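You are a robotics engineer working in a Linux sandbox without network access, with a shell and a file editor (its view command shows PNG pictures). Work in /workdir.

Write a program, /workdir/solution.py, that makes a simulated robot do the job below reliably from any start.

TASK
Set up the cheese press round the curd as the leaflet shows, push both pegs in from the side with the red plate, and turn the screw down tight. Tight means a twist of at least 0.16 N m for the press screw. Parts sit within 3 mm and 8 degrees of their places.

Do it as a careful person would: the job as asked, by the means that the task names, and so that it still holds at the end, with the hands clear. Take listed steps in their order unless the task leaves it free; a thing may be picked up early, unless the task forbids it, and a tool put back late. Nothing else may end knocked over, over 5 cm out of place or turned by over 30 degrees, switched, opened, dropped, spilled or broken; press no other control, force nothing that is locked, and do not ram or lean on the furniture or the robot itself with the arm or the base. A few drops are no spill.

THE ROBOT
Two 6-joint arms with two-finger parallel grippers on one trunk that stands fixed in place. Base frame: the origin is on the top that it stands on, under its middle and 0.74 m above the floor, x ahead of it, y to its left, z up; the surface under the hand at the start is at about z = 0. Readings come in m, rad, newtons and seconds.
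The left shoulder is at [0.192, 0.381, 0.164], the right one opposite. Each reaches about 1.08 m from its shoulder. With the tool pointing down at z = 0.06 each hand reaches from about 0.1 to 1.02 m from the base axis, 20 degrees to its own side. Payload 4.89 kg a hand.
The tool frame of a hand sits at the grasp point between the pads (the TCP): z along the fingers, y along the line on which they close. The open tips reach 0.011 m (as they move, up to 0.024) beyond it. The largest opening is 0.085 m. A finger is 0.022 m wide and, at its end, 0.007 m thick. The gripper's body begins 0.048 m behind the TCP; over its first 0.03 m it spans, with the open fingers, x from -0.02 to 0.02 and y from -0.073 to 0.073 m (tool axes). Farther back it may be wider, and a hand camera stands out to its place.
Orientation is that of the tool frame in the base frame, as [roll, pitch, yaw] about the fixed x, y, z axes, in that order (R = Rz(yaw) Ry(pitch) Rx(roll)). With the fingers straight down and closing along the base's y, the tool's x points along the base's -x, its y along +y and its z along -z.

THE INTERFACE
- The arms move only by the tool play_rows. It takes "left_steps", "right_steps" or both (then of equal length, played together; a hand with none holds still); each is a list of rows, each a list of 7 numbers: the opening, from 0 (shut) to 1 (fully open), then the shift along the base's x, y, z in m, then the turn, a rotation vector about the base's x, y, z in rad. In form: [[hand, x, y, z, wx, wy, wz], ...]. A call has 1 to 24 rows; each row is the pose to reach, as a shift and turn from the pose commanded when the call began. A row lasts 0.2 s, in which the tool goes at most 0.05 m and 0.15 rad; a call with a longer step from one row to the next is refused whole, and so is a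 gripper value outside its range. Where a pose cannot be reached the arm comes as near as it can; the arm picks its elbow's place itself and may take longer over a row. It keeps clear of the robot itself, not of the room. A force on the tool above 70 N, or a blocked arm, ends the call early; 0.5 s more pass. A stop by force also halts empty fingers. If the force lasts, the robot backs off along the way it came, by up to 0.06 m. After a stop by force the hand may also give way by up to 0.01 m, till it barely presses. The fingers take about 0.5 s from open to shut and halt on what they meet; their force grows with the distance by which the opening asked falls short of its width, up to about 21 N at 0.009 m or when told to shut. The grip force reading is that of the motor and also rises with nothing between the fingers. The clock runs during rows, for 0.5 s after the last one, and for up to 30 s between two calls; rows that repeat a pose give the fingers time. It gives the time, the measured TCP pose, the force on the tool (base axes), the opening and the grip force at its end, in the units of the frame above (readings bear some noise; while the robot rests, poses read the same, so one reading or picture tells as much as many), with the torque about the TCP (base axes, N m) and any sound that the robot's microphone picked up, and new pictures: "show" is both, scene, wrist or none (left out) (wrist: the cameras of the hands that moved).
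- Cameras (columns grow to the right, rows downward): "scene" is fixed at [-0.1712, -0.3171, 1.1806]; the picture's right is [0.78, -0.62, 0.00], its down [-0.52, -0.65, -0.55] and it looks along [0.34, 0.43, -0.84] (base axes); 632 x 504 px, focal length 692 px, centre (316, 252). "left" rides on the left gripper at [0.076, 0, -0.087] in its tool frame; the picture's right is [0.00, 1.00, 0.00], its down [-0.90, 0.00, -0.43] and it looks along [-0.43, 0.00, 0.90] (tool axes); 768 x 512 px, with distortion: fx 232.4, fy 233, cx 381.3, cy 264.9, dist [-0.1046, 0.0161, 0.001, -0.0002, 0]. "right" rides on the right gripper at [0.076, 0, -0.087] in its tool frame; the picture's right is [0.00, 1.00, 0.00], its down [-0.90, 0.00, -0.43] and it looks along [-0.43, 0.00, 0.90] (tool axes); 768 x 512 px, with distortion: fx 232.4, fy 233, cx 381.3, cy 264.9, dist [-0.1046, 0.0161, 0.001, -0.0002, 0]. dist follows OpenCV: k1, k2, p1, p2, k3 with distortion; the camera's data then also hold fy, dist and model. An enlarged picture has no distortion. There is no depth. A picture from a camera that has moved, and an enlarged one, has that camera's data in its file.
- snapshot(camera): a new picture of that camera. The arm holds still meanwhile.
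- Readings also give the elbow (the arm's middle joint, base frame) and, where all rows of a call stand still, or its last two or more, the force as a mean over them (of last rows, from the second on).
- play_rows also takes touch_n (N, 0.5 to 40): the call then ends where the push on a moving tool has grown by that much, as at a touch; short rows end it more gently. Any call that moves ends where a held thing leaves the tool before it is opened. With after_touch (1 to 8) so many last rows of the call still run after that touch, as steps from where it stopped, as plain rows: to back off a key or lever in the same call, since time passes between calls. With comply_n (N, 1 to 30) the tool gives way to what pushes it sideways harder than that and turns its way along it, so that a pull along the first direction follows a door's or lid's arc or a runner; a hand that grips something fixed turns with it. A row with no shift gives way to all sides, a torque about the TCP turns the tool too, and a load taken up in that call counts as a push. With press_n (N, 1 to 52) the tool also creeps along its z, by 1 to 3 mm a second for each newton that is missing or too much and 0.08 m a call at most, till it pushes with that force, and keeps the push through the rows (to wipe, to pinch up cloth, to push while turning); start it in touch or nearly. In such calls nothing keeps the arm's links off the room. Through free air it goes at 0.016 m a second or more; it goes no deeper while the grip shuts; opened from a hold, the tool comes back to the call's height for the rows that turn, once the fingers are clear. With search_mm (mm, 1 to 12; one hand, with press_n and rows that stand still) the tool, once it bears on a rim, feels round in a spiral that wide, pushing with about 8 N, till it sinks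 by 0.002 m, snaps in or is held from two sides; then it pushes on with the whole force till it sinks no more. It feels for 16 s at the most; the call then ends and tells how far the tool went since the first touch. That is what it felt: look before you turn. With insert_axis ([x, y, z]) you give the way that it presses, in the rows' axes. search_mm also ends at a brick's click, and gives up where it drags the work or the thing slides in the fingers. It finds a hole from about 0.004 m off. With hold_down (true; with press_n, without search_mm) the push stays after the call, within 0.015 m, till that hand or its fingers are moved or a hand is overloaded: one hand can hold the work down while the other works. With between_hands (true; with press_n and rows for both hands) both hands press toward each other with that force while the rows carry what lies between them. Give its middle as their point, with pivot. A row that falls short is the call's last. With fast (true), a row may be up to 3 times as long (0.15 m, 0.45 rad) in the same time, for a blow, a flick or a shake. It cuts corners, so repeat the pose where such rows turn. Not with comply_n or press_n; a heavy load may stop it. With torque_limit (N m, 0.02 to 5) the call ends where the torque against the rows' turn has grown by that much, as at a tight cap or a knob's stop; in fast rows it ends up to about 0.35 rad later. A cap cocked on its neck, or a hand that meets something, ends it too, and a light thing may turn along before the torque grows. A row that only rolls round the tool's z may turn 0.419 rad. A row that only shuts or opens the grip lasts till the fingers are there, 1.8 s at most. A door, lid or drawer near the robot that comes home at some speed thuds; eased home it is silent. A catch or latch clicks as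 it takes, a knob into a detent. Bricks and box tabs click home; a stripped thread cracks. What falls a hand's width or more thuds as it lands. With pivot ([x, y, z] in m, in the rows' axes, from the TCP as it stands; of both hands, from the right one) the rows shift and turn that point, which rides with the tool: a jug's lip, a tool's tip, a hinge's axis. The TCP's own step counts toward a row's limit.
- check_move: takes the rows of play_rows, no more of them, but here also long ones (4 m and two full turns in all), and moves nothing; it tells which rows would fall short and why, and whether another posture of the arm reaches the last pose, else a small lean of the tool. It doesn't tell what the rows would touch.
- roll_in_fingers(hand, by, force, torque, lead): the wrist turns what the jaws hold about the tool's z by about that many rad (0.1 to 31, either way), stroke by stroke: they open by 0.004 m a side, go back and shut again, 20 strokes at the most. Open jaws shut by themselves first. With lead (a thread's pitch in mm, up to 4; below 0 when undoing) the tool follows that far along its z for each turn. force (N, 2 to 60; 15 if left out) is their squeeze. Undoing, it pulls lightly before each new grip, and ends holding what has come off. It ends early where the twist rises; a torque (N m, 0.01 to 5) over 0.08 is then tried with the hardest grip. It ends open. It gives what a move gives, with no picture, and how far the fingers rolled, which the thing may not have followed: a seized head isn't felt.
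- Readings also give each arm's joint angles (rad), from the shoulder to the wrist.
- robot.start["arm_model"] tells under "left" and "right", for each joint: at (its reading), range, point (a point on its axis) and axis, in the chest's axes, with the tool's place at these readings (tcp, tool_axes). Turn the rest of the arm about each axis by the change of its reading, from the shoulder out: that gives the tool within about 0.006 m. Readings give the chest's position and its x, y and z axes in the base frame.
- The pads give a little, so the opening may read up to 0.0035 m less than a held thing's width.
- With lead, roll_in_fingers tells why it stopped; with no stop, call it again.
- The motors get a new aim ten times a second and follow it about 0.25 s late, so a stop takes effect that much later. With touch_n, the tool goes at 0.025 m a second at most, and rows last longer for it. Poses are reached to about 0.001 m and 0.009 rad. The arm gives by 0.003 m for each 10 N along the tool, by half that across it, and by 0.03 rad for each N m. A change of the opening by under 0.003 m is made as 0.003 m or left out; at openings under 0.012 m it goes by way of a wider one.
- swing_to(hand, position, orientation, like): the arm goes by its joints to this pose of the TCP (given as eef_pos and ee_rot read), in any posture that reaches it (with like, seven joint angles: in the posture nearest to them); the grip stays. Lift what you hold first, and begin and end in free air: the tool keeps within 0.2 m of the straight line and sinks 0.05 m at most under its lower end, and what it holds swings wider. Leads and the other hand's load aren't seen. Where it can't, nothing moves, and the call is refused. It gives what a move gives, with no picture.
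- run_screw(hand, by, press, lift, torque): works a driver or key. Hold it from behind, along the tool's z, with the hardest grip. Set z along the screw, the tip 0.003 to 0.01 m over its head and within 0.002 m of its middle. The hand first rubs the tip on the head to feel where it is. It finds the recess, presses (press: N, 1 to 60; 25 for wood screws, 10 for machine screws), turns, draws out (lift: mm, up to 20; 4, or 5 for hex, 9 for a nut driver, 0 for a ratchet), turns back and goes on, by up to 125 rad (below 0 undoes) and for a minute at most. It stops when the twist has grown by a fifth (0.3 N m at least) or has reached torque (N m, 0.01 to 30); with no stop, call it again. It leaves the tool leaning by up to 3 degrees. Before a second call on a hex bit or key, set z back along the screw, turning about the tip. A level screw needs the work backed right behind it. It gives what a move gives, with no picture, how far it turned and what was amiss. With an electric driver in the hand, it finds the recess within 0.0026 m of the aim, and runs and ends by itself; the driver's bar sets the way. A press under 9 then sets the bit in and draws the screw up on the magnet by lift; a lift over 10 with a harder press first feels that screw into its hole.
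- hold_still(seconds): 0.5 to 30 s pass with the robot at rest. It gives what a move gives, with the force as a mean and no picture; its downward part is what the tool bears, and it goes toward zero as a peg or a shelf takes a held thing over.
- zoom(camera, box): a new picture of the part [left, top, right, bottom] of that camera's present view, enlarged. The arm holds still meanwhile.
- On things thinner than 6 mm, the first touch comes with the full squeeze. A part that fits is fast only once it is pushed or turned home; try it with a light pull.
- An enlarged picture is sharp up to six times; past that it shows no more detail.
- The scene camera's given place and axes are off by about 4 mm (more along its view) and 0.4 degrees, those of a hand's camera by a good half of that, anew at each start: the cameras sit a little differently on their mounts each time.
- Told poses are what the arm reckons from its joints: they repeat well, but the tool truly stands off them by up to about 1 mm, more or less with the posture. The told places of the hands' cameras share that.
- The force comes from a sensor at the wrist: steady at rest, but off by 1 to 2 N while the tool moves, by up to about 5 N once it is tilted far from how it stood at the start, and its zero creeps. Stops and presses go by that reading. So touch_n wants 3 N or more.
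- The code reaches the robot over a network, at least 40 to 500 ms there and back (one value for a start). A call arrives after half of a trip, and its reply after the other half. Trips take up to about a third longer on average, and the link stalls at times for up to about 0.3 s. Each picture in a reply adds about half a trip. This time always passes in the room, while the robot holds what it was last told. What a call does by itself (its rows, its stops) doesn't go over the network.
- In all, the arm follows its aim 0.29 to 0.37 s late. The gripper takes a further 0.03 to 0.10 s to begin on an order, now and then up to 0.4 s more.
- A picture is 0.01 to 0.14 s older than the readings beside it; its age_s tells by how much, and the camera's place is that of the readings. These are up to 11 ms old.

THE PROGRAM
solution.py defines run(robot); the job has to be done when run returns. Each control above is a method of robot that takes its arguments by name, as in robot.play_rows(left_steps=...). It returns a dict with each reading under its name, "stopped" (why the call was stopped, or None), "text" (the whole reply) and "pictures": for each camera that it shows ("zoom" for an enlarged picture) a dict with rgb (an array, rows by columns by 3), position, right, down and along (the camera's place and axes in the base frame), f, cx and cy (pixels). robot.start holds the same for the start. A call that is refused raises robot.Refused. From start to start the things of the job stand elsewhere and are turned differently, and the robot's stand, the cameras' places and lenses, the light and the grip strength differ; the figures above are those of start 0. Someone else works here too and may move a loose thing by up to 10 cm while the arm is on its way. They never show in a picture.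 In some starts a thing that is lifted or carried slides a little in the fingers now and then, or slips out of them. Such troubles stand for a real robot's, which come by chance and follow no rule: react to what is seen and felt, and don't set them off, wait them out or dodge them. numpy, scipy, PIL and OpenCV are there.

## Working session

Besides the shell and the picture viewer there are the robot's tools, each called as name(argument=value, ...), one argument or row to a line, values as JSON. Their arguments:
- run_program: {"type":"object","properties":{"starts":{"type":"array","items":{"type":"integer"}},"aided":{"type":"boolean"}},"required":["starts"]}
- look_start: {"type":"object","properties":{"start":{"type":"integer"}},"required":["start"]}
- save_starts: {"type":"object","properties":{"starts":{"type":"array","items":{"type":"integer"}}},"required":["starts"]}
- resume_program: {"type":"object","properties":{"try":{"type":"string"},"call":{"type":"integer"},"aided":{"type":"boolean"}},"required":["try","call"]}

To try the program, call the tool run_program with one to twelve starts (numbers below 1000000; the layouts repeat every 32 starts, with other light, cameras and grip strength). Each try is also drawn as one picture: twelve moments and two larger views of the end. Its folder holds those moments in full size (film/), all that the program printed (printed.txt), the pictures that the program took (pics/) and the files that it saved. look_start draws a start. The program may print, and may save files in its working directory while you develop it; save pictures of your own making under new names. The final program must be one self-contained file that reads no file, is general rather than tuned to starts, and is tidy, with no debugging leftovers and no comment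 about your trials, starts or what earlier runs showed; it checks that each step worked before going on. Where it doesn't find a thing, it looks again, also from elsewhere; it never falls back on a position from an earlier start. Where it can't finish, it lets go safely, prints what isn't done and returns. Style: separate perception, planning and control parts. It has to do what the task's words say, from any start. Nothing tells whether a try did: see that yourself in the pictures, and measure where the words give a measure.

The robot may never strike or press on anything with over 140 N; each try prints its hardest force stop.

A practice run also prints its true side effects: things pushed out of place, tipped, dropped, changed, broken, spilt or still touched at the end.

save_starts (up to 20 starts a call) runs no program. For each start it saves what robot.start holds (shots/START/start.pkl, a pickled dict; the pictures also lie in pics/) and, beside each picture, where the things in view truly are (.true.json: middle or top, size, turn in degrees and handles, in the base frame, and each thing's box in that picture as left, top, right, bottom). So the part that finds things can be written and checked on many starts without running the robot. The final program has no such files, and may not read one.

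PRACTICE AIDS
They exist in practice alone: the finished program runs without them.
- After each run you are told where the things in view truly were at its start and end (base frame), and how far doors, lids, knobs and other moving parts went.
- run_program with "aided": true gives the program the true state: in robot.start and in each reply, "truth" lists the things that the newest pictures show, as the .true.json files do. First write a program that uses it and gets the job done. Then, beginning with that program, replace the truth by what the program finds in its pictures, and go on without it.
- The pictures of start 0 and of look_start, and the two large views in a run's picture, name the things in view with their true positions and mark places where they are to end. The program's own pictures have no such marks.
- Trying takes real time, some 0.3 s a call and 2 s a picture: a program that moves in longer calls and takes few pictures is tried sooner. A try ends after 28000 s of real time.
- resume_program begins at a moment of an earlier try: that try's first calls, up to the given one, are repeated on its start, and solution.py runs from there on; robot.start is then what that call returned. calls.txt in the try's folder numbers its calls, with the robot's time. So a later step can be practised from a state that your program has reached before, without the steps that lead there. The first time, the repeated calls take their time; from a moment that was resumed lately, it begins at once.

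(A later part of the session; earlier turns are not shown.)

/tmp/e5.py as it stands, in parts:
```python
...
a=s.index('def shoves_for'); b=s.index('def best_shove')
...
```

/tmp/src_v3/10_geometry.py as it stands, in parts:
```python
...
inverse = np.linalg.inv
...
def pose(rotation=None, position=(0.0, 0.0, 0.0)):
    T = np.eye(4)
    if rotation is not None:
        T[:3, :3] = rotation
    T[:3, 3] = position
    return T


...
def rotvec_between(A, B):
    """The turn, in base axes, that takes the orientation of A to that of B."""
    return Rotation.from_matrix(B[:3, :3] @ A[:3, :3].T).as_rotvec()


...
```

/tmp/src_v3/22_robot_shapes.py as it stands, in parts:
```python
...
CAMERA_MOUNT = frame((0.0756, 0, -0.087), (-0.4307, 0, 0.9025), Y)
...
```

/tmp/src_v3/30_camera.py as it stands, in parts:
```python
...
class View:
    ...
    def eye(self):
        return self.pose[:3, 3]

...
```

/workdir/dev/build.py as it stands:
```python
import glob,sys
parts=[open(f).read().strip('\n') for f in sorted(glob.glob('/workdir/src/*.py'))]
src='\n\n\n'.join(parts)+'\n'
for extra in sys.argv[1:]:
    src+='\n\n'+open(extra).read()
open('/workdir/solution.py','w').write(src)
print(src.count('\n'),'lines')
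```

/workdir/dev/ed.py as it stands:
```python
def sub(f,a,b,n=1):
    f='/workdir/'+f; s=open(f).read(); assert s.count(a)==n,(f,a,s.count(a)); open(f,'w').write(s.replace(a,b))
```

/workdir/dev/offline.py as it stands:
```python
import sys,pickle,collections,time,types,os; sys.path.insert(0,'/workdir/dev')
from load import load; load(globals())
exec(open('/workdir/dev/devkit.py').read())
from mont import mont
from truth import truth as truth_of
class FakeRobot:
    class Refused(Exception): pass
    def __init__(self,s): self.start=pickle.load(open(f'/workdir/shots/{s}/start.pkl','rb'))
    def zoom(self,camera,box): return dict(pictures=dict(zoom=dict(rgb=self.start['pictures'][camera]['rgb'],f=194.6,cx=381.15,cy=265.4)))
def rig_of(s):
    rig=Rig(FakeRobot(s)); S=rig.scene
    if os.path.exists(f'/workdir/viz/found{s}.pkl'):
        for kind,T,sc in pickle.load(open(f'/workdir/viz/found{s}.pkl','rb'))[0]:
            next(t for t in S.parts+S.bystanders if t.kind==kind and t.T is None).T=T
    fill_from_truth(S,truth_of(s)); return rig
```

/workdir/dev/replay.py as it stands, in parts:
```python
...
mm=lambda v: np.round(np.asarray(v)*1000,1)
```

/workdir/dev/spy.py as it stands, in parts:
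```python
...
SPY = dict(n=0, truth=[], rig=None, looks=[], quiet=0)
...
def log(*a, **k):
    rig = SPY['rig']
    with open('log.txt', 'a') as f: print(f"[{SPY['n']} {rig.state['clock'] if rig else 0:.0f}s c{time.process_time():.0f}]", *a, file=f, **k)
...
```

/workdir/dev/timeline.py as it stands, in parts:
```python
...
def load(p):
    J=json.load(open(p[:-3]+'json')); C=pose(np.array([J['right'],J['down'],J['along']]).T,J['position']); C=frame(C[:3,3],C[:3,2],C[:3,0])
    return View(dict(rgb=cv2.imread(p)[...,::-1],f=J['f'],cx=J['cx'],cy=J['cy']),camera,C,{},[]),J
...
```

View /tmp/m.png

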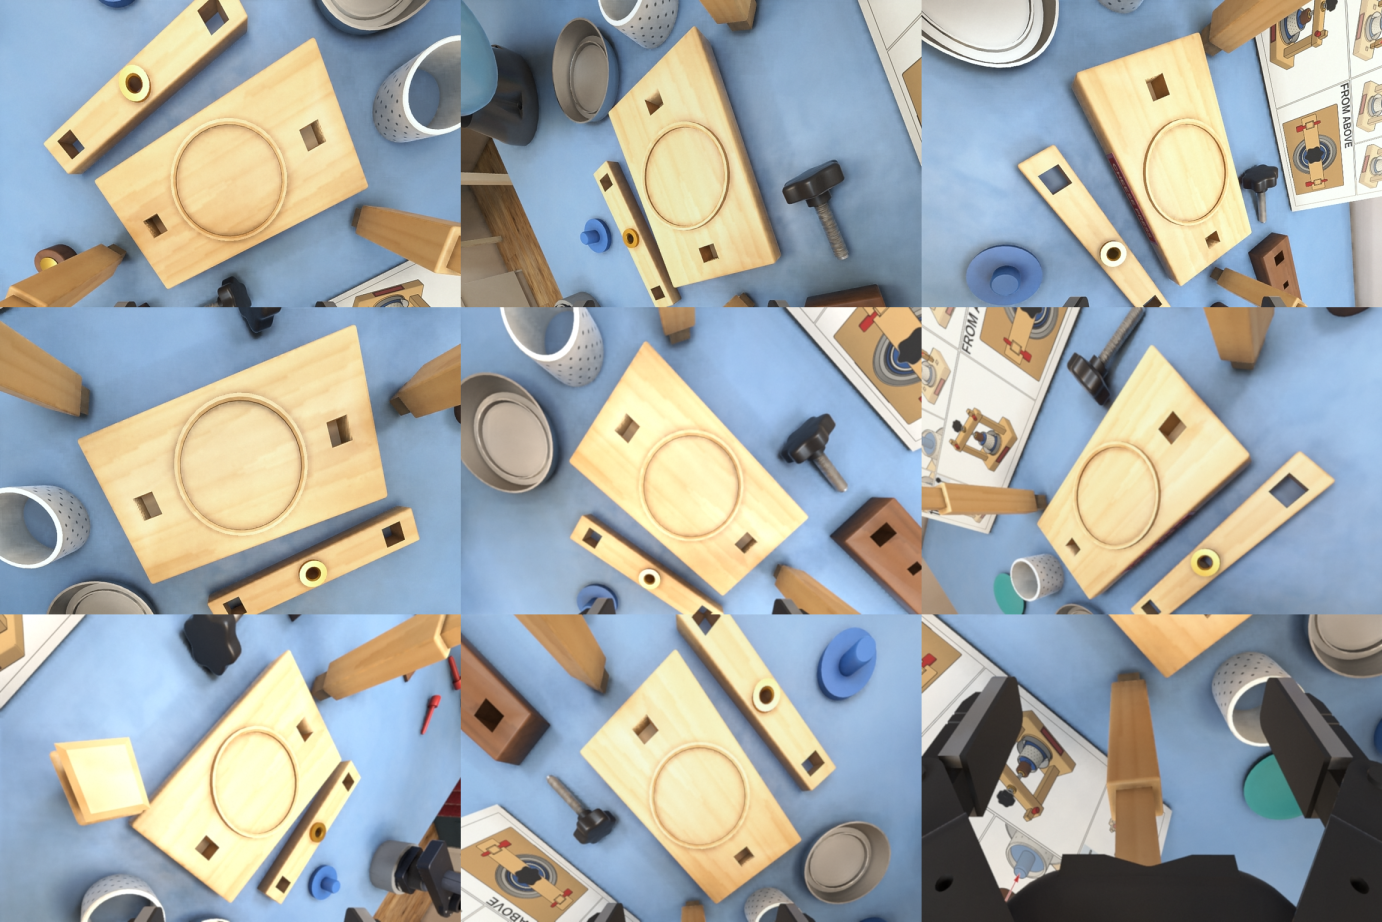

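```bash
cd /workdir && cat > /tmp/cal.py <<'E'
exec(open('/workdir/dev/replay.py').read())
for s in range(0,20,3):
    st=pickle.load(open(f'/workdir/shots/{s}/start.pkl','rb'))
    for n in ('left','right'):
        T=pose(Rotation.from_euler('xyz',st[n+'_ee_rot']).as_matrix(),st[n+'_eef_pos']); J=st['pictures'][n]
        C=pose(np.array([J['right'],J['down'],J['along']]).T,J['position']); D=inverse(T@CAMERA_MOUNT)@C
        print(s,n,mm(D[:3,3]),np.round(np.degrees(rotvec_between(np.eye(4),D)),2),round(J['f'],1),end=' | ')
    print()
for d in sorted(glob.glob('runs/0[4-6]*_start*')):
    cks=sorted(glob.glob(d+'/ck*.pkl'))
    if len(cks)<3 or int(cks[0][-8:-4])>100: continue
    ck=pickle.load(open(cks[1],'rb'))
    b=ck['things'][0][0]
    if b is None: continue
    last=pickle.load(open(cks[-1],'rb'))['things'][0][0]
    print(d[5:],mm(b[2,3]),mm(last[:3,3]-b[:3,3]),*[(mm(a['corr'][:3,3]),np.round(np.degrees(rotvec_between(np.eye(4),a['corr'])),2)) for a in ck['arms']])
E
timeout 560 python /tmp/cal.py | sed 's/array//g'
```

```text
0 left [-0.5 -1.7  0.1] [0.   0.02 0.05] 232.4 | 0 right [ 0.5 -0.9 -1.1] [ 0.01  0.01 -0.03] 232.4 | 
3 left [-0.9 -0.3  0.5] [0.04 0.   0.03] 232.4 | 3 right [-1.1 -0.2 -0.7] [ 0.09 -0.01  0.08] 232.4 | 
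6 left [0.9 0.7 1.3] [ 0.1   0.02 -0.01] 232.4 | 6 right [-0.3  1.8 -0.2] [ 0.18  0.04 -0.01] 232.4 | 
9 left [ 1.7 -0.7  0.6] [ 0.07 -0.09  0.  ] 232.4 | 9 right [ 1.2  0.9 -0.3] [ 0.06  0.03 -0.05] 232.4 | 
12 left [0.2 0.7 0.8] [ 0.06 -0.01  0.07] 232.4 | 12 right [-0.3  0.8 -0.3] [ 0.03 -0.09  0.07] 232.4 | 
15 left [1.1 0.3 1.2] [ 0.1  -0.03 -0.02] 232.4 | 15 right [0.5 1.6 0.2] [0.09 0.03 0.03] 232.4 | 
18 left [-0.7  0.7  1.1] [ 0.02 -0.04 -0.08] 232.4 | 18 right [-1.3  0.7 -0.5] [ 0.08  0.03 -0.07] 232.4 | 
040_start100 -0.8 [-0.   1.7  2. ] (([ 2.2,  1.1, -6. ]), ([ 0.05, -0.2 , -0.23])) (([-1.1, -1.9,  6.6]), ([0.11, 0.02, 0.  ]))
040_start101 -0.4 [-0.3 -1.1  1. ] (([ 0.2, -0.2, -2.5]), ([-0.19, -0.12, -0.21])) (([ 1.6,  0.8, -2.6]), ([ 0.14, -0.16,  0.12]))
040_start104 0.3 [ 0.3 -0.8  1.2] (([-1.1, -0. , -1.8]), ([ 0.13,  0.02, -0.04])) (([-0.1, -0.2,  1.2]), ([ 0.01, -0.06, -0.06]))
040_start107 -0.1 [-0.1 -0.2  1.7] (([1.1, 0.9, 1.3]), ([ 0.02, -0.25,  0.08])) (([ 0.2, -2.8, -0.4]), ([ 0.06, -0.04,  0.03]))
040_start108 -0.7 [-0.4 -0.8  0.7] (([-1.4,  0.4,  3.9]), ([ 0.14,  0.02, -0.01])) (([-1.9,  0.7,  0.6]), ([-0.01,  0.01, -0.21]))
040_start96 0.6 [ 0.2 -0.7 -0.4] (([1.3, 0.6, 0.2]), ([ 0.04, -0.  , -0.12])) (([-0.6,  1.7, -0.4]), ([-0.02,  0.08, -0.05]))
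040_start97 -0.7 [0.2 0.6 0.5] (([0. , 1.1, 1.9]), ([-0.07,  0.47, -0.1 ])) (([-0.1,  1.5, -5.2]), ([ 0.4 , -0.1 , -0.05]))
040_start99 0.1 [ 0.5  0.4 -0.2] (([ 1.2, -0.1, -2. ]), ([-0.23,  0.09, -0.04])) (([ 1.2, -1.8,  0.1]), ([-0.11, -0.02, -0.11]))
041_start102 -0.3 [-0.2  0.5  1.2] (([ 0.1, -0.9, -4.3]), ([-0.04, -0.13, -0.04])) (([-1.6,  2.8,  1.4]), ([-0.07,  0.25, -0.04]))
041_start105 0.3 [0.5 0.4 0.6] (([ 1.4,  1.9, -1. ]), ([ 0.23,  0.1 , -0.11])) (([-1. , -1. ,  2.9]), ([0.2 , 0.15, 0.45]))
041_start106 0.4 [ 0.8 -0.3 -0.6] (([ 0.9, -1.4,  4.4]), ([ 0.05,  0.01, -0.11])) (([ 0.6, -2.4,  3.5]), ([-0.23, -0.16, -0.03]))
041_start109 0.0 [-0.3  0.1  1. ] (([0. , 0.9, 1.9]), ([-0.09, -0.28,  0.03])) (([0.9, 1.5, 2.8]), ([ 0.12, -0.05,  0.02]))
041_start111 -0.1 [ 0.1 -0.2  0.6] (([ 0.4, -2.8,  3.9]), ([-0.09, -0.11,  0.1 ])) (([2. , 1.7, 1.1]), ([ 0.02,  0.08, -0.02]))
041_start112 -0.2 [-0.7 -0.7 -0.1] (([ 1. , -0.9,  0.4]), ([ 0.48, -0.07,  0.12])) (([-1.7,  0.6,  6. ]), ([0.05, 0.23, 0.41]))
041_start114 0.0 [-0.7 -0.2  0.8] (([-0.8,  0.7,  3.2]), ([0.11, 0.09, 0.12])) (([-0.8, -0.3, -0.6]), ([-0.14, -0.07,  0.26]))
041_start98 0.5 [-0.4  0.9 -0.3] (([-1.9, -1.6,  5.1]), ([ 0.07,  0.12, -0.1 ])) (([ 0.2, -1.7, -4. ]), ([ 0.2 , -0.  , -0.11]))
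052_start52 0.7 [0.1 0.8 0.6] (([-0.8, -1.6, -3.3]), ([ 0.11, -0.02,  0.05])) (([-0.6,  0.7, -1. ]), ([-0.02, -0.32,  0.17]))
052_start53 0.8 [-1.2  0.6  0.7] (([-2.9, -2.2, -1. ]), ([ 0.16, -0.13,  0.02])) (([ 3.8, -0. ,  1.5]), ([ 0.17, -0.01,  0.  ]))
052_start54 0.2 [ 0.7 -0.4  1.1] (([ 1.3,  1.6, -0.8]), ([-0.14, -0.05, -0.21])) (([ 3.1,  0.8, -2.2]), ([ 0.03, -0.06, -0.06]))
052_start55 -0.0 [1.  0.1 1.7] (([-0.4,  1.7, -0.1]), ([-0.17, -0.13,  0.05])) (([-0.8,  1.4,  0.2]), ([-0.03,  0.1 , -0.21]))
052_start57 0.4 [ 0.  -0.2  0.7] (([0.2, 2.1, 3.4]), ([-0.03,  0.12,  0.24])) (([ 2.3, -0.2, -0.7]), ([-0.13,  0.02,  0.17]))
052_start99 0.1 [0.1 0.  0.8] (([ 1.2,  0.3, -2.1]), ([-0.18,  0.09, -0.09])) (([ 1.6, -0.9,  0.3]), ([ 0.08, -0.1 , -0.01]))
056_start201 -0.1 [-0.6 -0.2  1.2] (([-1.5, -1.7,  1.3]), ([0.06, 0.22, 0.09])) (([-0.3,  0.8, -0. ]), ([-0.14, -0.08, -0.07]))
056_start205 -0.1 [0.4 0.6 1.3] (([ 2.5, -2.5,  4. ]), ([ 0.29,  0.13, -0.  ])) (([ 1. , -0.8, -2.3]), ([-0.03, -0.19,  0.23]))
058_start0 -0.1 [3.8 0.7 9.8] (([0.3, 0.1, 1.2]), ([ 0.15, -0.21,  0.21])) (([ 0.8, -0.3, -6.3]), ([-0.13, -0.17, -0.26]))
058_start14 0.0 [-0.5  0.3  1.3] (([0.3, 0.9, 1.2]), ([-0.12, -0.03,  0.09])) (([ 0.1, -0.8,  2.7]), ([-0.01,  0.04, -0.08]))
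058_start18 0.5 [ 1.5  0.4 -0.4] (([-0.3,  0.2, -0.8]), ([ 0.12, -0.24, -0.15])) (([-2.7, -0.6, -2.2]), ([-0.05,  0.1 , -0.02]))
058_start2 -0.4 [0.5 0.7 0.5] (([ 0.4, -0.7, -4.3]), ([-0.04, -0.23, -0.04])) (([-0.2, -1.6,  1.1]), ([ 0.03,  0.18, -0.16]))
058_start24 -0.2 [0.4 0.  0.6] (([ 1.4, -1.3, -1.9]), ([ 0.34, -0.12,  0.03])) (([ 1.1, -1.7,  1.6]), ([ 0.07, -0.13, -0.15]))
058_start27 0.7 [-0.3 -0.1 -1.1] (([-0.7,  1.8, -2.1]), ([ 0.2 ,  0.01, -0.28])) (([-0.4,  2. , -0.2]), ([-0.1 ,  0.18,  0.04]))
058_start4 -0.4 [0.3 0.1 0.7] (([-2. , -0.9,  2.2]), ([-0.08, -0.  , -0.1 ])) (([ 1.3, -1.1,  1.3]), ([ 0.06, -0.04,  0.02]))
058_start8 0.9 [ 0.6  0.2 -0.5] (([ 0.8,  1.6, -2.6]), ([-0.1 , -0.14,  0.15])) (([-0.4,  0.1,  1.6]), ([ 0.19,  0.12, -0.1 ]))
063_start1 0.2 [0.2 0.9 0.6] (([1.1, 0.4, 1.9]), ([-0.06, -0.12, -0.12])) (([ 0. , -1. ,  4.6]), ([-0.11,  0.05, -0.08]))
063_start14 0.0 [ 0.6 -0.8 -0.8] (([0.4, 1.1, 1.3]), ([-0.09, -0.03,  0.14])) (([ 0. , -1.2,  2.6]), ([-0.07,  0.08, -0.03]))
063_start17 0.5 [-0.1 -0.3 -0.4] (([-1.1,  0.1, -2.9]), ([ 0.17, -0.29,  0.01])) (([-0.9, -0.1, -0.8]), ([ 0.4 , -0.12,  0.06]))
063_start21 -0.9 [-0.2 -0.1  0.9] (([ 1. , -1.3,  1. ]), ([ 0.05, -0.2 ,  0.35])) (([ 0.7,  0.2, -0.7]), ([-0.01, -0.32,  0.13]))
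063_start29 -0.3 [-0.5 -0.2  0.5] (([ 0.2,  2.7, -1.4]), ([-0.09, -0.07,  0.22])) (([1.3, 1.8, 1.1]), ([0.3 , 0.06, 0.13]))
063_start4 -0.3 [-0.6  0.   0.6] (([-1.8, -1.2,  2. ]), ([-0.15, -0.04, -0.02])) (([ 0.9, -1. ,  1.4]), ([ 0.1 ,  0.07, -0.09]))
063_start6 0.4 [ 0.4 -0.9  1.9] (([ 0.1, -1.5,  2. ]), ([ 0.39, -0.07,  0.25])) (([-0.5,  0.7,  2.9]), ([0.27, 0.03, 0.31]))
063_start9 0.7 [-1.1  0.  -0.6] (([1.9, 2.9, 0.4]), ([-0.02,  0.07,  0.12])) (([ 1.1,  1.7, -3.8]), ([-0.19, -0.07,  0.05]))
```

```bash
cd /workdir && cat dev/spy.py; python dev/build.py dev/spy.py
```

```text
# ---- development logging (never part of the final program)
import pickle, sys, time, traceback
exec(open('/workdir/dev/devkit.py').read())
SPY = dict(n=0, truth=[], rig=None, looks=[], quiet=0)
RESUME = globals().get('RESUME')
def log(*a, **k):
    rig = SPY['rig']
    with open('log.txt', 'a') as f: print(f"[{SPY['n']} {rig.state['clock'] if rig else 0:.0f}s c{time.process_time():.0f}]", *a, file=f, **k)
class Counted:
    def __init__(self, robot): self.__dict__.update(robot=robot, Refused=robot.Refused, start=robot.start)
    def __getattr__(self, name):
        f = getattr(self.robot, name)
        def g(**kw):
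            SPY['n'] += 1; r = f(**kw)
            if r.get('truth'): SPY['truth'] = r['truth']
            if r.get('stopped') and 'as much as' not in r['stopped']: log('  STOP', name, r['stopped'][:150])
            if name == 'play_rows' and 'short' in r['text']: log('  TEXT', r['text'][max(r['text'].index('short') - 30, 0):][:130].replace('\n', ' '))
            for k in r:
                if 'sound' in k or 'heard' in k: log('  SOUND', r[k])
            return r
        return g
def snap(rig):
    S = rig.scene; things = S.parts + S.bystanders
    return dict(state={k: v for k, v in rig.state.items() if k not in ('pictures', 'truth')}, edge=S.left_edge,
                things=[(t.T, t.held, t.fitted, t.side) for t in things],
                arms=[dict(cal=a.camera.calibrated, corr=a.camera.correction, aim=a.aim, opening=a.opening, table=np.median(np.vstack(a.camera.samples), 0),
                           load=a.load and (things.index(a.load.thing), a.load.T)) for a in rig.arms])
def restore(rig, ck):
    S = rig.scene; things = S.parts + S.bystanders; S.left_edge = ck['edge']
    for t, v in zip(things, ck['things']): t.T, t.held, t.fitted, t.side = v
    for a, c in zip(rig.arms, ck['arms']):
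        a.camera.correction = c['corr']; a.camera.calibrated = c.get('cal', True); a.aim = c['aim']; a.opening = c['opening']; a.camera.samples = [np.tile(c['table'], (50000, 1))]
        a.load = c['load'] and Load(things[c['load'][0]], c['load'][1])
    if ck.get('heights') is not None: S.set_clutter(ck["heights"], [])
def err(kind, T):
    c = [np.array(t['centre']) - apply(T, BODIES[kind].middle) for t in SPY['truth'] if ALL.get(t['name']) == kind]
    return 'e' + str(np.round(-min(c, key=np.linalg.norm) * 1000, 1)) if c else ''
def hook(owner, name, before=None, after=None):
    f = owner[name] if isinstance(owner, dict) else getattr(owner, name)
    def g(*a, **k):
        x = before(*a, **k) if before else None
        r = f(*a, **k)
        if after: after(r, x, *a, **k)
        return r
    owner.__setitem__(name, g) if isinstance(owner, dict) else setattr(owner, name, g)
G = globals(); mm = lambda v: np.round(np.asarray(v) * 1000, 1)
def _look(v, x, arm, *a, **k):
    if a and a[0] is not None and not SPY['quiet'] and v.shows(v.project(a[0])).mean() < 0.95: log(f'    look covers {v.shows(v.project(a[0])).mean():.2f} f{v.lens[0,0]:.0f}')
    SPY['looks'].append(dict(n=SPY['n'], arm=arm.name, lens=v.lens, truth=SPY['truth'], **snap(arm.rig)))
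    with open('looks.pkl', 'ab') as f: pickle.dump(SPY['looks'][-1], f)
hook(Arm, 'look', after=_look)
def _refit(r, T0, S, t, views, *a, **k):
    if not SPY['quiet'] or r < 0.7: log(f'    refit {t.kind} {r:.2f} v{len(views)} d{mm(t.middle - apply(T0, t.body.middle))} r{mm(np.linalg.norm(rotvec_between(T0, t.T))):.0f}', err(t.kind, t.T))
hook(Scene, 'refit', lambda S, t, *a, **k: t.T, _refit)
def _held(r, x, kind, T, tool, *a):
    T = T[0]; m = BODIES[kind].middle; log(f'    held {kind} {r.score:.2f} d{mm((apply(r.T, m) - apply(T, m)) @ tool[:3, :3])} r{np.round(rotvec_between(T, r.T) @ tool[:3, :3] * 1000)}', err(kind, r.T))
hook(G, 'fit_held', after=_held)
def _found(r, x, *a, **k):
    if r or not SPY['quiet']: log('    found', *[f'{s.kind} {s.score:.2f} {np.round(apply(s.T, BODIES[s.kind].middle)[:2], 2)}' for s in r], sep=' | ')
hook(G, 'find_things', after=_found)
def quiet(d): SPY['quiet'] += d
for name in ('explore', 'look_again'): hook(G, name, lambda *a: quiet(1), lambda *a: quiet(-1))
for name in ('look_again', 'search_table', 'set_aside', 'push_home', 'tighten'):
    hook(G, name, lambda *a, name=name: log('--', name, np.round(a[1], 3) if name == 'look_again' else ''))
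for name in ('relocate', 'relocate_press'): hook(Scene, name, after=lambda r, x, *a, name=name, **k: log('   ', name, r))
hook(Scene, 'calibrate', after=lambda r, x, S, cam, name, views: log('  calibrate', name, r, len(views), mm(cam.correction[:3, 3]), mm(rotvec_between(np.eye(4), cam.correction))))
hook(G, 'red_plate_seen', after=lambda r, x, *a: log(f'  red {r:.2f}'))
hook(G, 'plan_step', after=lambda P, x, rig, kind, failed: log('==', kind, P and f'{P.thing.kind} {P.arm.name} cost {P.cost:.2f} g{P.grasp.cost:.2f} w{P.grasp.width*1000:.0f}/{P.grasp.gap*1000:.0f} tilt {np.degrees(np.arccos(-P.tool[2,2].clip(-1,1))):.0f} side {P.place.side} at {np.round(P.thing.middle,3)} park {P.parking[0]:.1f}'))
def _go(r, x, arm, T, *a, **k):
    if 'touch_n' in k and (r or k['touch_n'] < 10): log(f"    go touch {k['touch_n']} -> {r} off{mm(arm.tool[:3, 3] - T[:3, 3])} F{arm.reading('force')} gap {arm.gap*1000:.1f}")
hook(Arm, 'go', after=_go)
hook(Arm, 'grip', after=lambda r, x, arm, o: o in (0, CURD_GAP) and log(f"    grip gap {arm.gap*1000:.1f} f{arm.reading('grasp_force')}"))
hook(Arm, 'play', after=lambda r, x, arm, poses, **k: (r == 'fell short' and log('  SHORT', mm(arm.tool[:3, 3] - poses[-1][:3, 3]), np.round(arm.joints, 2)),
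     SPY.get('wind') and (r or abs(arm.reading('moment')[2]) > 0.07) and log(f"    wind q{arm.joints[5]:.2f} m{arm.reading('moment')[2]:.2f} gap {arm.gap*1000:.1f}")))
hook(G, 'wind', lambda *a: SPY.update(wind=1), lambda *a: SPY.update(wind=0))
hook(G, 'push_in', after=lambda r, x, arm, place, *a: log('  pushed', arm.load.thing.kind, mm(misfit(arm.load.thing.kind, arm.tool @ arm.load.T, place))))
def _seat(S, part): return [mm(misfit(part.kind, part.T, p)) for p in open_places(S, part.kind)]
hook(G, 'seat', _seat, lambda r, x, S, part: min(abs(m[0]) + m[1] for m in x) < 30 and log('  seat', part.kind, r, min(x, key=lambda m: m[1])))
hook(G, 'check_peg', after=lambda r, x, arm, peg: log('  peg gap', mm(peg_gap(arm.rig.scene, peg))))
hook(G, 'check_screw', after=lambda r, x, arm, s: log('  screw gap', mm(screw_gap(arm.rig.scene)), err('screw', s.T)))
hook(Job, 'note', lambda job, t: (SPY.update(quiet=0), log('TROUBLE', t), 'worked out' in str(t) and log(traceback.format_exc())))
def _ck(job):
    if job.explored and not any(a.load for a in job.rig.arms):
        pickle.dump(dict(snap(job.rig), heights=job.scene.heights, doubtful=job.doubtful, tight=job.tight), open(f"ck{SPY['n']:04d}.pkl", 'wb'))
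hook(Job, 'recover', _ck)
_run, _explore, _Job = run, explore, Job
def run(robot):
    r = Counted(robot)
    if RESUME:
        ck = pickle.load(open(f'/workdir/runs/{RESUME[0]}/ck{RESUME[1]:04d}.pkl', 'rb')); SPY['n'] = RESUME[1]
        r.start = {**ck['state'], **robot.start, 'pictures': pickle.load(open('/workdir/shots/0/start.pkl', 'rb'))['pictures']}
    def job_of(rig):
        SPY['rig'] = rig; job = _Job(rig)
        if RESUME: restore(rig, ck); job.doubtful, job.tight, job.explored = ck['doubtful'], ck['tight'], True
        return job
    G['Job'] = job_of
    _run(r); log('END')
def _centred(r, x, arm):
    log('  centred', mm(x), '->', mm(((arm.tool @ arm.load.T)[:3, 3] - arm.rig.scene.base.T[:3, 3])[:2]))
hook(G, 'centre_mould', lambda arm: ((arm.tool @ arm.load.T)[:3, 3] - arm.rig.scene.base.T[:3, 3])[:2], _centred)
3368 lines
```

```bash
cd /workdir && python - <<'E'
exec(open('/workdir/dev/ed.py').read())
sub('dev/spy.py',"""            if r.get('truth'): SPY['truth'] = r['truth']
""","""            if r.get('truth'):
                SPY['truth'] = r['truth']
                for t in r['truth']:
                    if t['name'] in ('cheese press base', 'pressure block', 'mould hoop', 'whey dish') and SPY.get(t['name']) != t['centre'] and t['centre'][2] < 0.118:
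                        old, SPY[t['name']] = SPY.get(t['name']), t['centre']
                        if old and np.linalg.norm(np.subtract(old, t['centre'])) < 0.004: log('  TRUE MOVE', t['name'], old, t['centre'])
""")
E
python dev/build.py dev/spy.py
```

```text
3373 lines
```

run_program(
  starts=[210,219],
  aided=true,
)

```text
start 210: the program ran to its end; ended at 1313 s after 490 calls; force stops 1, the hardest at 70 N; side effects: none; picture: runs/065_start210/film.png
truly, at the start (base frame, m): cheese press base middle [0.343, 0.121, 0.021], turned -93.0 degrees; press post middle [0.451, 0.229, 0.096], turned 53.0 degrees; locking peg middle [0.145, -0.235, 0.006], turned 32.0 degrees; press post middle [0.341, -0.043, 0.096], turned -154.0 degrees; locking peg middle [0.152, -0.335, 0.006], turned -88.0 degrees; whey dish middle [0.25, 0.318, 0.012], turned -93.0 degrees; drainer middle [0.277, 0.473, 0.009], turned -88.0 degrees; round curd middle [0.344, 0.603, 0.018], turned -58.0 degrees; mould hoop middle [0.37, 0.309, 0.026], turned -84.0 degrees; follower middle [0.132, 0.127, 0.017], turned 59.0 degrees; pressure block middle [0.312, -0.108, 0.013], turned -93.0 degrees; cross beam middle [0.224, 0.092, 0.015], turned -87.0 degrees; press screw middle [0.458, 0.025, 0.016], turned -179.0 degrees; post holder middle [0.445, -0.14, 0.017], turned -90.0 degrees; leaflet middle [0.623, 0.168, 0.133], turned -89.0 degrees; curd saucer middle [0.41, 0.435, 0.004], turned -90.0 degrees
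truly, at the end (base frame, m): cheese press base middle [0.343, 0.121, 0.021], turned -93.0 degrees; press post middle [0.339, 0.033, 0.107], turned 88.0 degrees; locking peg middle [0.336, 0.033, 0.182], turned -92.0 degrees; press post middle [0.347, 0.209, 0.107], turned -92.0 degrees; locking peg middle [0.155, -0.355, 0.006], turned 110.0 degrees; whey dish middle [0.342, 0.121, 0.048], turned -141.0 degrees; drainer middle [0.342, 0.121, 0.049], turned -166.0 degrees; round curd middle [0.343, 0.122, 0.063], turned -135.0 degrees; mould hoop middle [0.342, 0.121, 0.071], turned -117.0 degrees; follower middle [0.342, 0.122, 0.097], turned 86.0 degrees; pressure block middle [0.342, 0.121, 0.115], turned -66.0 degrees; cross beam middle [0.343, 0.121, 0.169], turned -92.0 degrees; press screw middle [0.458, 0.025, 0.016], turned -179.0 degrees; garden board middle [0.38, -0.715, 0.011], turned -90.0 degrees; leaflet middle [0.618, -0.715, 0.133], turned -90.0 degrees; sugar stick middle [0.224, -0.715, 0.015], turned 0.0 degrees
trouble: no way was found to take the peg where it lay
trouble: the left arm found no free route
trouble: the left arm could not go all the way
trouble: the fingers did not shut on the peg as they should
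trouble: the left arm could not go all the way
trouble: the left arm could not go all the way
trouble: the left arm could not go all the way
trouble: the left arm could not go all the way
trouble: the left arm could not go all the way
trouble: the left arm could not go all the way
trouble: the left arm could not go all the way
trouble: the left arm could not go all the way
trouble: the left arm could not go all the way
trouble: the left arm could not go all the way
trouble: the left arm could not go all the way
giving up: moving things about did not help with the peg
not done: the peg is not fitted; the screw is not fitted; the screw is not tight

start 219: the program ran to its end; ended at 1062 s after 527 calls; force stops 0; side effects: none; picture: runs/065_start219/film.png
truly, at the start (base frame, m): cheese press base middle [0.337, 0.319, 0.021], turned -91.0 degrees; press post middle [0.53, -0.058, 0.096], turned -80.0 degrees; locking peg middle [0.351, 0.131, 0.006], turned -127.0 degrees; press post middle [0.43, -0.015, 0.096], turned -114.0 degrees; locking peg middle [0.328, 0.022, 0.006], turned 97.0 degrees; whey dish middle [0.209, 0.592, 0.012], turned -95.0 degrees; drainer middle [0.161, 0.751, 0.009], turned -61.0 degrees; round curd middle [0.534, 0.702, 0.018], turned -170.0 degrees; mould hoop middle [0.406, 0.507, 0.026], turned 54.0 degrees; follower middle [0.244, 0.12, 0.017], turned 62.0 degrees; pressure block middle [0.143, 0.067, 0.013], turned 84.0 degrees; cross beam middle [0.203, 0.301, 0.015], turned -96.0 degrees; press screw middle [0.414, 0.084, 0.044], turned -93.0 degrees; post holder middle [0.457, 0.111, 0.017], turned -90.0 degrees; curd saucer middle [0.41, 0.635, 0.004], turned -90.0 degrees; yellow lollipop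 middle [0.355, -0.157, 0.037], turned -90.0 degrees
truly, at the end (base frame, m): cheese press base middle [0.337, 0.319, 0.021], turned -91.0 degrees; press post middle [0.335, 0.232, 0.107], turned -92.0 degrees; locking peg middle [0.336, 0.407, 0.182], turned -91.0 degrees; press post middle [0.34, 0.408, 0.107], turned 89.0 degrees; locking peg middle [0.332, 0.232, 0.182], turned -92.0 degrees; whey dish middle [0.338, 0.319, 0.048], turned -171.0 degrees; drainer middle [0.338, 0.32, 0.049], turned -152.0 degrees; round curd middle [0.338, 0.32, 0.063], turned 158.0 degrees; mould hoop middle [0.337, 0.32, 0.071], turned 23.0 degrees; follower middle [0.337, 0.32, 0.097], turned 106.0 degrees; pressure block middle [0.337, 0.319, 0.115], turned 143.0 degrees; cross beam middle [0.338, 0.32, 0.169], turned -91.0 degrees; press screw middle [0.338, 0.32, 0.173], turned -55.0 degrees; curd saucer middle [0.41, 0.635, 0.004], turned -90.0 degrees; garden board middle [0.38, -0.515, 0.011], turned -90.0 degrees; leaflet middle [0.619, -0.515, 0.133], turned -90.0 degrees
the press is set up, pegged and tight
```

```bash
cd /workdir; grep -n "TRUE MOVE\|pushed\|centred" runs/065_start210/log.txt | head -40; awk '/== peg/{f=1} f' runs/065_start210/log.txt | cut -c1-190 | head -190
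```

```text
46:[118 324s c127]   TRUE MOVE whey dish [0.191, 0.279, 0.012] [0.192, 0.281, 0.012]
52:[130 349s c137]   TRUE MOVE whey dish [0.342, 0.121, 0.058] [0.343, 0.121, 0.058]
56:[132 349s c147]   TRUE MOVE whey dish [0.343, 0.121, 0.058] [0.342, 0.121, 0.057]
58:[133 363s c147]   pushed dish [-1.1  0.   1.8]
75:[160 419s c162]   pushed drainer [-0.2  0.3  2.6]
92:[187 478s c181]   pushed curd [0.3 0.5 2.7]
108:[211 506s c193]   TRUE MOVE mould hoop [0.342, 0.122, 0.111] [0.342, 0.12, 0.11]
110:[212 521s c193]   pushed hoop [0.8 0.3 2.4]
111:[212 521s c193]   centred [ 0.3 -0.5] -> [ 0.3 -0.5]
127:[237 557s c203]   TRUE MOVE mould hoop [0.343, 0.121, 0.071] [0.342, 0.121, 0.071]
129:[237 560s c203]   pushed follower [-4.8  0.4  4.9]
145:[261 596s c206]   pushed block [-0.7  0.7  3.2]
146:[262 596s c206]   TRUE MOVE pressure block [0.342, 0.121, 0.114] [0.342, 0.121, 0.115]
160:[287 642s c209]   pushed post [-1.5  0.5  2.7]
174:[311 677s c211]   pushed post [-1.9  0.1  2.7]
190:[339 719s c219]   pushed beam [-0.1  0.7  3.4]
209:[362 759s c223]   pushed peg [-0.8  0.3  2.1]
[343 724s c220] == peg peg right cost 2.52 g0.35 w16/34 tilt 26 side 1 at [ 0.144 -0.235  0.006] park -1.0
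[346 734s c221]     refit peg 0.96 v1 d[0.8 0.1 0.6] r8 e[0.2 0.  0.4]
[348 735s c221]     refit peg 0.96 v1 d[0.1 0.1 0.2] r2 e[0.3 0.1 0.7]
[350 739s c221]     go touch 5 -> False off[ 0.1 -0.1  0.1] F[-0.2  1.3 -2.4] gap 33.6
[351 741s c221]     grip gap 15.6 f28.0
[354 744s c221]     held peg 0.93 d[ 0.2 -0.2  0.1] r[-1. -9.  9.] e[ 0.5 -0.7  0.2]
[357 749s c222]     held peg 0.95 d[ 0.  -0.2  0.3] r[  1. -13.   1.] e[-0.5 -0.  -0.2]
[357 749s c222]     refit beam 0.59 v2 d[0. 0. 0.] r0 e[-0.8 -1.1  0.1]
[357 749s c222]     refit base 0.85 v2 d[0.5 0.8 0.4] r2 e[-0.5 -0.3 -0.2]
[357 749s c222]     refit post 0.89 v2 d[-0.1  0.2 -0. ] r23 e[-0.2  0.   0.9]
[357 749s c223]     refit beam 0.54 v2 d[-1.2  0.  -0. ] r4 e[-1.5 -0.2  0.4]
[360 752s c223]     held peg 0.96 d[ 0.3 -0.1 -0.1] r[ -1. -15.   8.] e[-0.5 -0.1  0.8]
[360 752s c223]     refit beam 0.75 v2 d[ 0.5 -0.   0. ] r1 e[-1.1 -0.3  0.5]
[360 752s c223]     refit post 0.80 v2 d[-0.8 -0.2 -0. ] r32 e[-1.1 -0.2  0.8]
[360 752s c223]     refit beam 0.73 v2 d[-0.  0.  0.] r1 e[-1.1 -0.3  0.5]
[362 759s c223]     go touch 5 -> False off[-0.2  0.2 -0.3] F[-0.6 -0.5  0.8] gap 15.6
[362 759s c223]   pushed peg [-0.8  0.3  2.1]
[366 764s c223]     refit peg 0.93 v1 d[-0.5  0.  -0.9] r9 e[-0.6  0.1  0.2]
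[366 764s c223]   seat peg True [-0.4  1.2  7.4]
[367 764s c224]     refit post 0.80 v1 d[ 0.5 -0.2  0. ] r20 e[-0.6 -0.4  0.8]
[367 764s c224]     refit beam 0.90 v1 d[ 0.4  0.  -0. ] r0 e[-0.7 -0.3  0.5]
[367 764s c224]     refit peg 0.92 v1 d[ 0.  -0.  -0.1] r1 e[-0.6  0.1  0.1]
[367 764s c224]   peg gap -0.1
[367 764s c236] == peg None
[367 764s c249] == peg None
[367 764s c276] == peg None
[367 764s c276] TROUBLE no way was found to take the peg where it lay
[367 764s c276] -- look_again [ 0.151 -0.336  0.004]
[376 818s c278]     refit rest 0.66 v3 d[0.1 0.4 1.4] r5 
[376 818s c278] |     found | peg 0.92 [ 0.15 -0.33]
[376 818s c298] == peg peg left cost 6.77 g1.60 w16/34 tilt 10 side None at [ 0.152 -0.334  0.007] park -2.1
[380 850s c299]   TEXT arm would meet the other arm; short by 0.003 m and 0.017 rad) right_eef_pos: [-0.0637, -0.8533, 0.3418] right_ee_rot: [3.14, 0.002
[380 855s c299]   SHORT [ 1.5  1.7 15. ] [ 1.24  0.62  1.38  2.1   1.43 -1.82]
[381 857s c299] TROUBLE the left arm found no free route
[383 864s c317] == peg peg left cost 10.89 g3.00 w16/23 tilt 16 side -1 at [ 0.152 -0.334  0.007] park -2.1
[388 896s c319]     refit peg 0.95 v1 d[-0.7  0.9 -0.1] r9 e[-0.6  1.8  0.7]
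[389 896s c319]   TEXT  would meet the robot's body; short by 0.016 m and 0.0 rad) right_eef_pos: [-0.0624, -0.8535, 0.3421] right_ee_rot: [3.14, 0.002, 
[389 897s c319]   SHORT [ 2.6  5.5 22.9] [1.23 0.6  1.56 2.38 1.39 1.31]
[390 898s c319] TROUBLE the left arm could not go all the way
[392 905s c339] == peg peg left cost 11.66 g2.80 w8/26 tilt 6 side None at [ 0.151 -0.333  0.007] park -2.1
[397 937s c341]     refit peg 0.94 v1 d[-0.7  0.2 -0.4] r2 e[-1.2  1.9  0.3]
[399 939s c341]     refit peg 0.94 v1 d[-0.3 -0.4 -0. ] r1 e[-1.5  1.5  0.3]
[401 943s c341]     go touch 5 -> False off[-0.8 -0.5  0.2] F[-0.3  0.1 -0.3] gap 25.5
[402 943s c341]   STOP play_rows stopped in row 1 (left hand): the force on the tool passed its limit at 70 N (the readings are from after the stop); the commanded pose is now the mea
[403 946s c341]     grip gap 0.0 f22.6
[404 948s c341] TROUBLE the fingers did not shut on the peg as they should
[406 954s c341] -- look_again [ 0.15  -0.333  0.006]
[418 997s c347]     refit peg 0.03 v2 d[0. 0. 0.] r0 e[-4.5 21.5  0.3]
[418 997s c347]     refit rest 0.66 v3 d[-0.1 -0.1  0.1] r0 
[418 997s c348] |     found | peg 0.94 [ 0.15 -0.36]
[418 997s c363] == peg peg left cost 15.47 g2.80 w8/26 tilt 6 side None at [ 0.155 -0.355  0.007] park -2.1
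[423 1025s c363]     refit peg 0.95 v1 d[-1.3  1.2  0.1] r9 e[-1.4  1.1  0.7]
[424 1025s c363]   TEXT arm would meet the other arm; short by 0.007 m and 0.0 rad) right_eef_pos: [-0.0631, -0.8534, 0.3415] right_ee_rot: [-3.14, 0.002,
[424 1026s c363]   SHORT [ 3.8  0.8 30.1] [ 1.22  0.76  1.18  1.94  1.46 -1.55]
[425 1028s c363] TROUBLE the left arm could not go all the way
[426 1030s c380] == peg peg left cost 20.69 g2.80 w8/26 tilt 6 side None at [ 0.154 -0.354  0.007] park -2.1
[429 1049s c381]     refit peg 0.95 v1 d[-0.1  0.1 -0.2] r1 e[-1.5  1.2  0.5]
[430 1049s c381]   TEXT arm would meet the other arm; short by 0.011 m and 0.0 rad) right_eef_pos: [-0.0631, -0.8534, 0.3415] right_ee_rot: [-3.14, 0.002,
[430 1051s c381]   SHORT [ 3.9  1.5 33.6] [ 1.22  0.75  1.18  1.93  1.46 -1.57]
[431 1052s c381] TROUBLE the left arm could not go all the way
[432 1054s c397] == peg peg left cost 26.07 g2.80 w8/26 tilt 6 side None at [ 0.153 -0.354  0.006] park -2.1
[435 1073s c397]     refit peg 0.95 v1 d[-0.1  0.   0. ] r2 e[-1.6  1.2  0.5]
[436 1073s c397]   TEXT arm would meet the other arm; short by 0.013 m and 0.0 rad) right_eef_pos: [-0.0631, -0.8534, 0.3415] right_ee_rot: [-3.14, 0.002,
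[436 1074s c397]   SHORT [ 3.8  1.5 36.8] [ 1.22  0.75  1.18  1.93  1.46 -1.56]
[437 1075s c397] TROUBLE the left arm could not go all the way
[438 1077s c414] == peg peg left cost 31.47 g2.80 w8/26 tilt 6 side None at [ 0.153 -0.354  0.007] park -2.1
[441 1096s c414]     refit peg 0.94 v1 d[-0.  0.  0.] r1 e[-1.6  1.3  0.5]
[442 1096s c414]   TEXT arm would meet the other arm; short by 0.014 m and 0.0 rad) right_eef_pos: [-0.0631, -0.8534, 0.3415] right_ee_rot: [-3.14, 0.002,
[442 1097s c414]   SHORT [ 3.9  1.2 36.8] [ 1.22  0.75  1.18  1.93  1.46 -1.57]
[443 1098s c414] TROUBLE the left arm could not go all the way
[444 1100s c432] == peg peg left cost 36.87 g2.80 w8/26 tilt 6 side None at [ 0.153 -0.354  0.007] park -2.1
[447 1120s c433]     refit peg 0.94 v1 d[ 0.   0.2 -0.1] r1 e[-1.6  1.5  0.5]
[448 1120s c433]   TEXT arm would meet the other arm; short by 0.013 m and 0.0 rad) right_eef_pos: [-0.0631, -0.8534, 0.3415] right_ee_rot: [-3.14, 0.002,
[448 1122s c433]   SHORT [ 3.9  1.4 35.2] [ 1.22  0.76  1.17  1.92  1.47 -1.57]
[449 1122s c433]   TEXT arm would meet the other arm; short by 0.004 m and 0.0 rad) right_eef_pos: [-0.0631, -0.8534, 0.3415] right_ee_rot: [-3.14, 0.002,
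[449 1123s c433] TROUBLE the left arm could not go all the way
[450 1125s c452] == peg peg left cost 42.25 g2.80 w8/26 tilt 6 side None at [ 0.153 -0.354  0.006] park -2.1
[453 1146s c452]     refit peg 0.94 v1 d[ 0.  -0.3 -0.1] r1 e[-1.6  1.2  0.4]
[454 1146s c452]   TEXT arm would meet the other arm; short by 0.011 m and 0.0 rad) right_eef_pos: [-0.0631, -0.8534, 0.3415] right_ee_rot: [-3.14, 0.002,
[454 1147s c452]   SHORT [ 3.7  1.5 31.4] [ 1.22  0.75  1.18  1.94  1.46 -1.57]
[455 1148s c452] TROUBLE the left arm could not go all the way
[456 1151s c471] == peg peg left cost 47.74 g2.80 w8/26 tilt 6 side None at [ 0.153 -0.354  0.006] park -2.1
[459 1173s c471]     refit peg 0.94 v1 d[-0.1  0.   0.2] r0 e[-1.7  1.2  0.6]
[460 1173s c471]   TEXT arm would meet the other arm; short by 0.012 m and 0.0 rad) right_eef_pos: [-0.0631, -0.8534, 0.3415] right_ee_rot: [-3.14, 0.002,
[460 1174s c471]   SHORT [ 4.1  1.5 35.6] [ 1.22  0.76  1.17  1.91  1.47 -1.57]
[461 1175s c471] TROUBLE the left arm could not go all the way
[462 1177s c491] == peg peg left cost 53.14 g2.80 w8/26 tilt 6 side None at [ 0.153 -0.354  0.007] park -2.1
[465 1199s c491]     refit peg 0.94 v1 d[ 0.2  0.  -0.1] r0 e[-1.5  1.3  0.5]
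[466 1199s c491]   TEXT arm would meet the other arm; short by 0.012 m and 0.0 rad) right_eef_pos: [-0.0631, -0.8534, 0.3415] right_ee_rot: [-3.14, 0.002,
[466 1200s c491]   SHORT [ 3.3  1.7 36. ] [ 1.22  0.75  1.18  1.93  1.46 -1.57]
[467 1201s c491] TROUBLE the left arm could not go all the way
[468 1203s c510] == peg peg left cost 58.50 g2.80 w8/26 tilt 6 side None at [ 0.154 -0.354  0.007] park -2.1
[471 1225s c510]     refit peg 0.94 v1 d[-0.1  0.   0.1] r1 e[-1.6  1.3  0.6]
[472 1225s c510]   TEXT arm would meet the other arm; short by 0.011 m and 0.0 rad) right_eef_pos: [-0.0631, -0.8534, 0.3415] right_ee_rot: [-3.14, 0.002,
[472 1226s c510]   SHORT [ 3.8  1.6 34.4] [ 1.22  0.76  1.17  1.92  1.47 -1.57]
[473 1227s c510] TROUBLE the left arm could not go all the way
[474 1229s c528] == peg peg left cost 63.90 g2.80 w8/26 tilt 6 side None at [ 0.153 -0.354  0.007] park -2.1
[477 1249s c529]     refit peg 0.94 v1 d[-0.  -0.4  0.1] r1 e[-1.7  0.9  0.7]
[478 1249s c529]   TEXT arm would meet the other arm; short by 0.011 m and 0.0 rad) right_eef_pos: [-0.0631, -0.8534, 0.3415] right_ee_rot: [-3.14, 0.002,
[478 1250s c529]   SHORT [ 3.2  1.7 33.6] [ 1.22  0.75  1.18  1.93  1.46 -1.56]
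[479 1252s c529] TROUBLE the left arm could not go all the way
[480 1254s c546] == peg peg left cost 69.47 g2.80 w8/26 tilt 6 side None at [ 0.153 -0.354  0.007] park -2.1
[483 1274s c547]     refit peg 0.94 v1 d[-0.   0.3 -0.1] r1 e[-1.7  1.2  0.5]
[484 1274s c547]   TEXT arm would meet the other arm; short by 0.014 m and 0.0 rad) right_eef_pos: [-0.0631, -0.8534, 0.3415] right_ee_rot: [-3.14, 0.002,
[484 1275s c547]   SHORT [ 4.3  1.  36.7] [ 1.22  0.75  1.17  1.93  1.47 -1.57]
[485 1276s c547] TROUBLE the left arm could not go all the way
[486 1278s c565] == peg peg left cost 74.81 g2.80 w8/26 tilt 6 side None at [ 0.153 -0.354  0.007] park -2.1
[487 1278s c565]   TEXT arm would meet the other arm; short by 0.003 m and 0.0 rad) right_eef_pos: [-0.0631, -0.8534, 0.3415] right_ee_rot: [-3.14, 0.002,
[490 1312s c566] END
```

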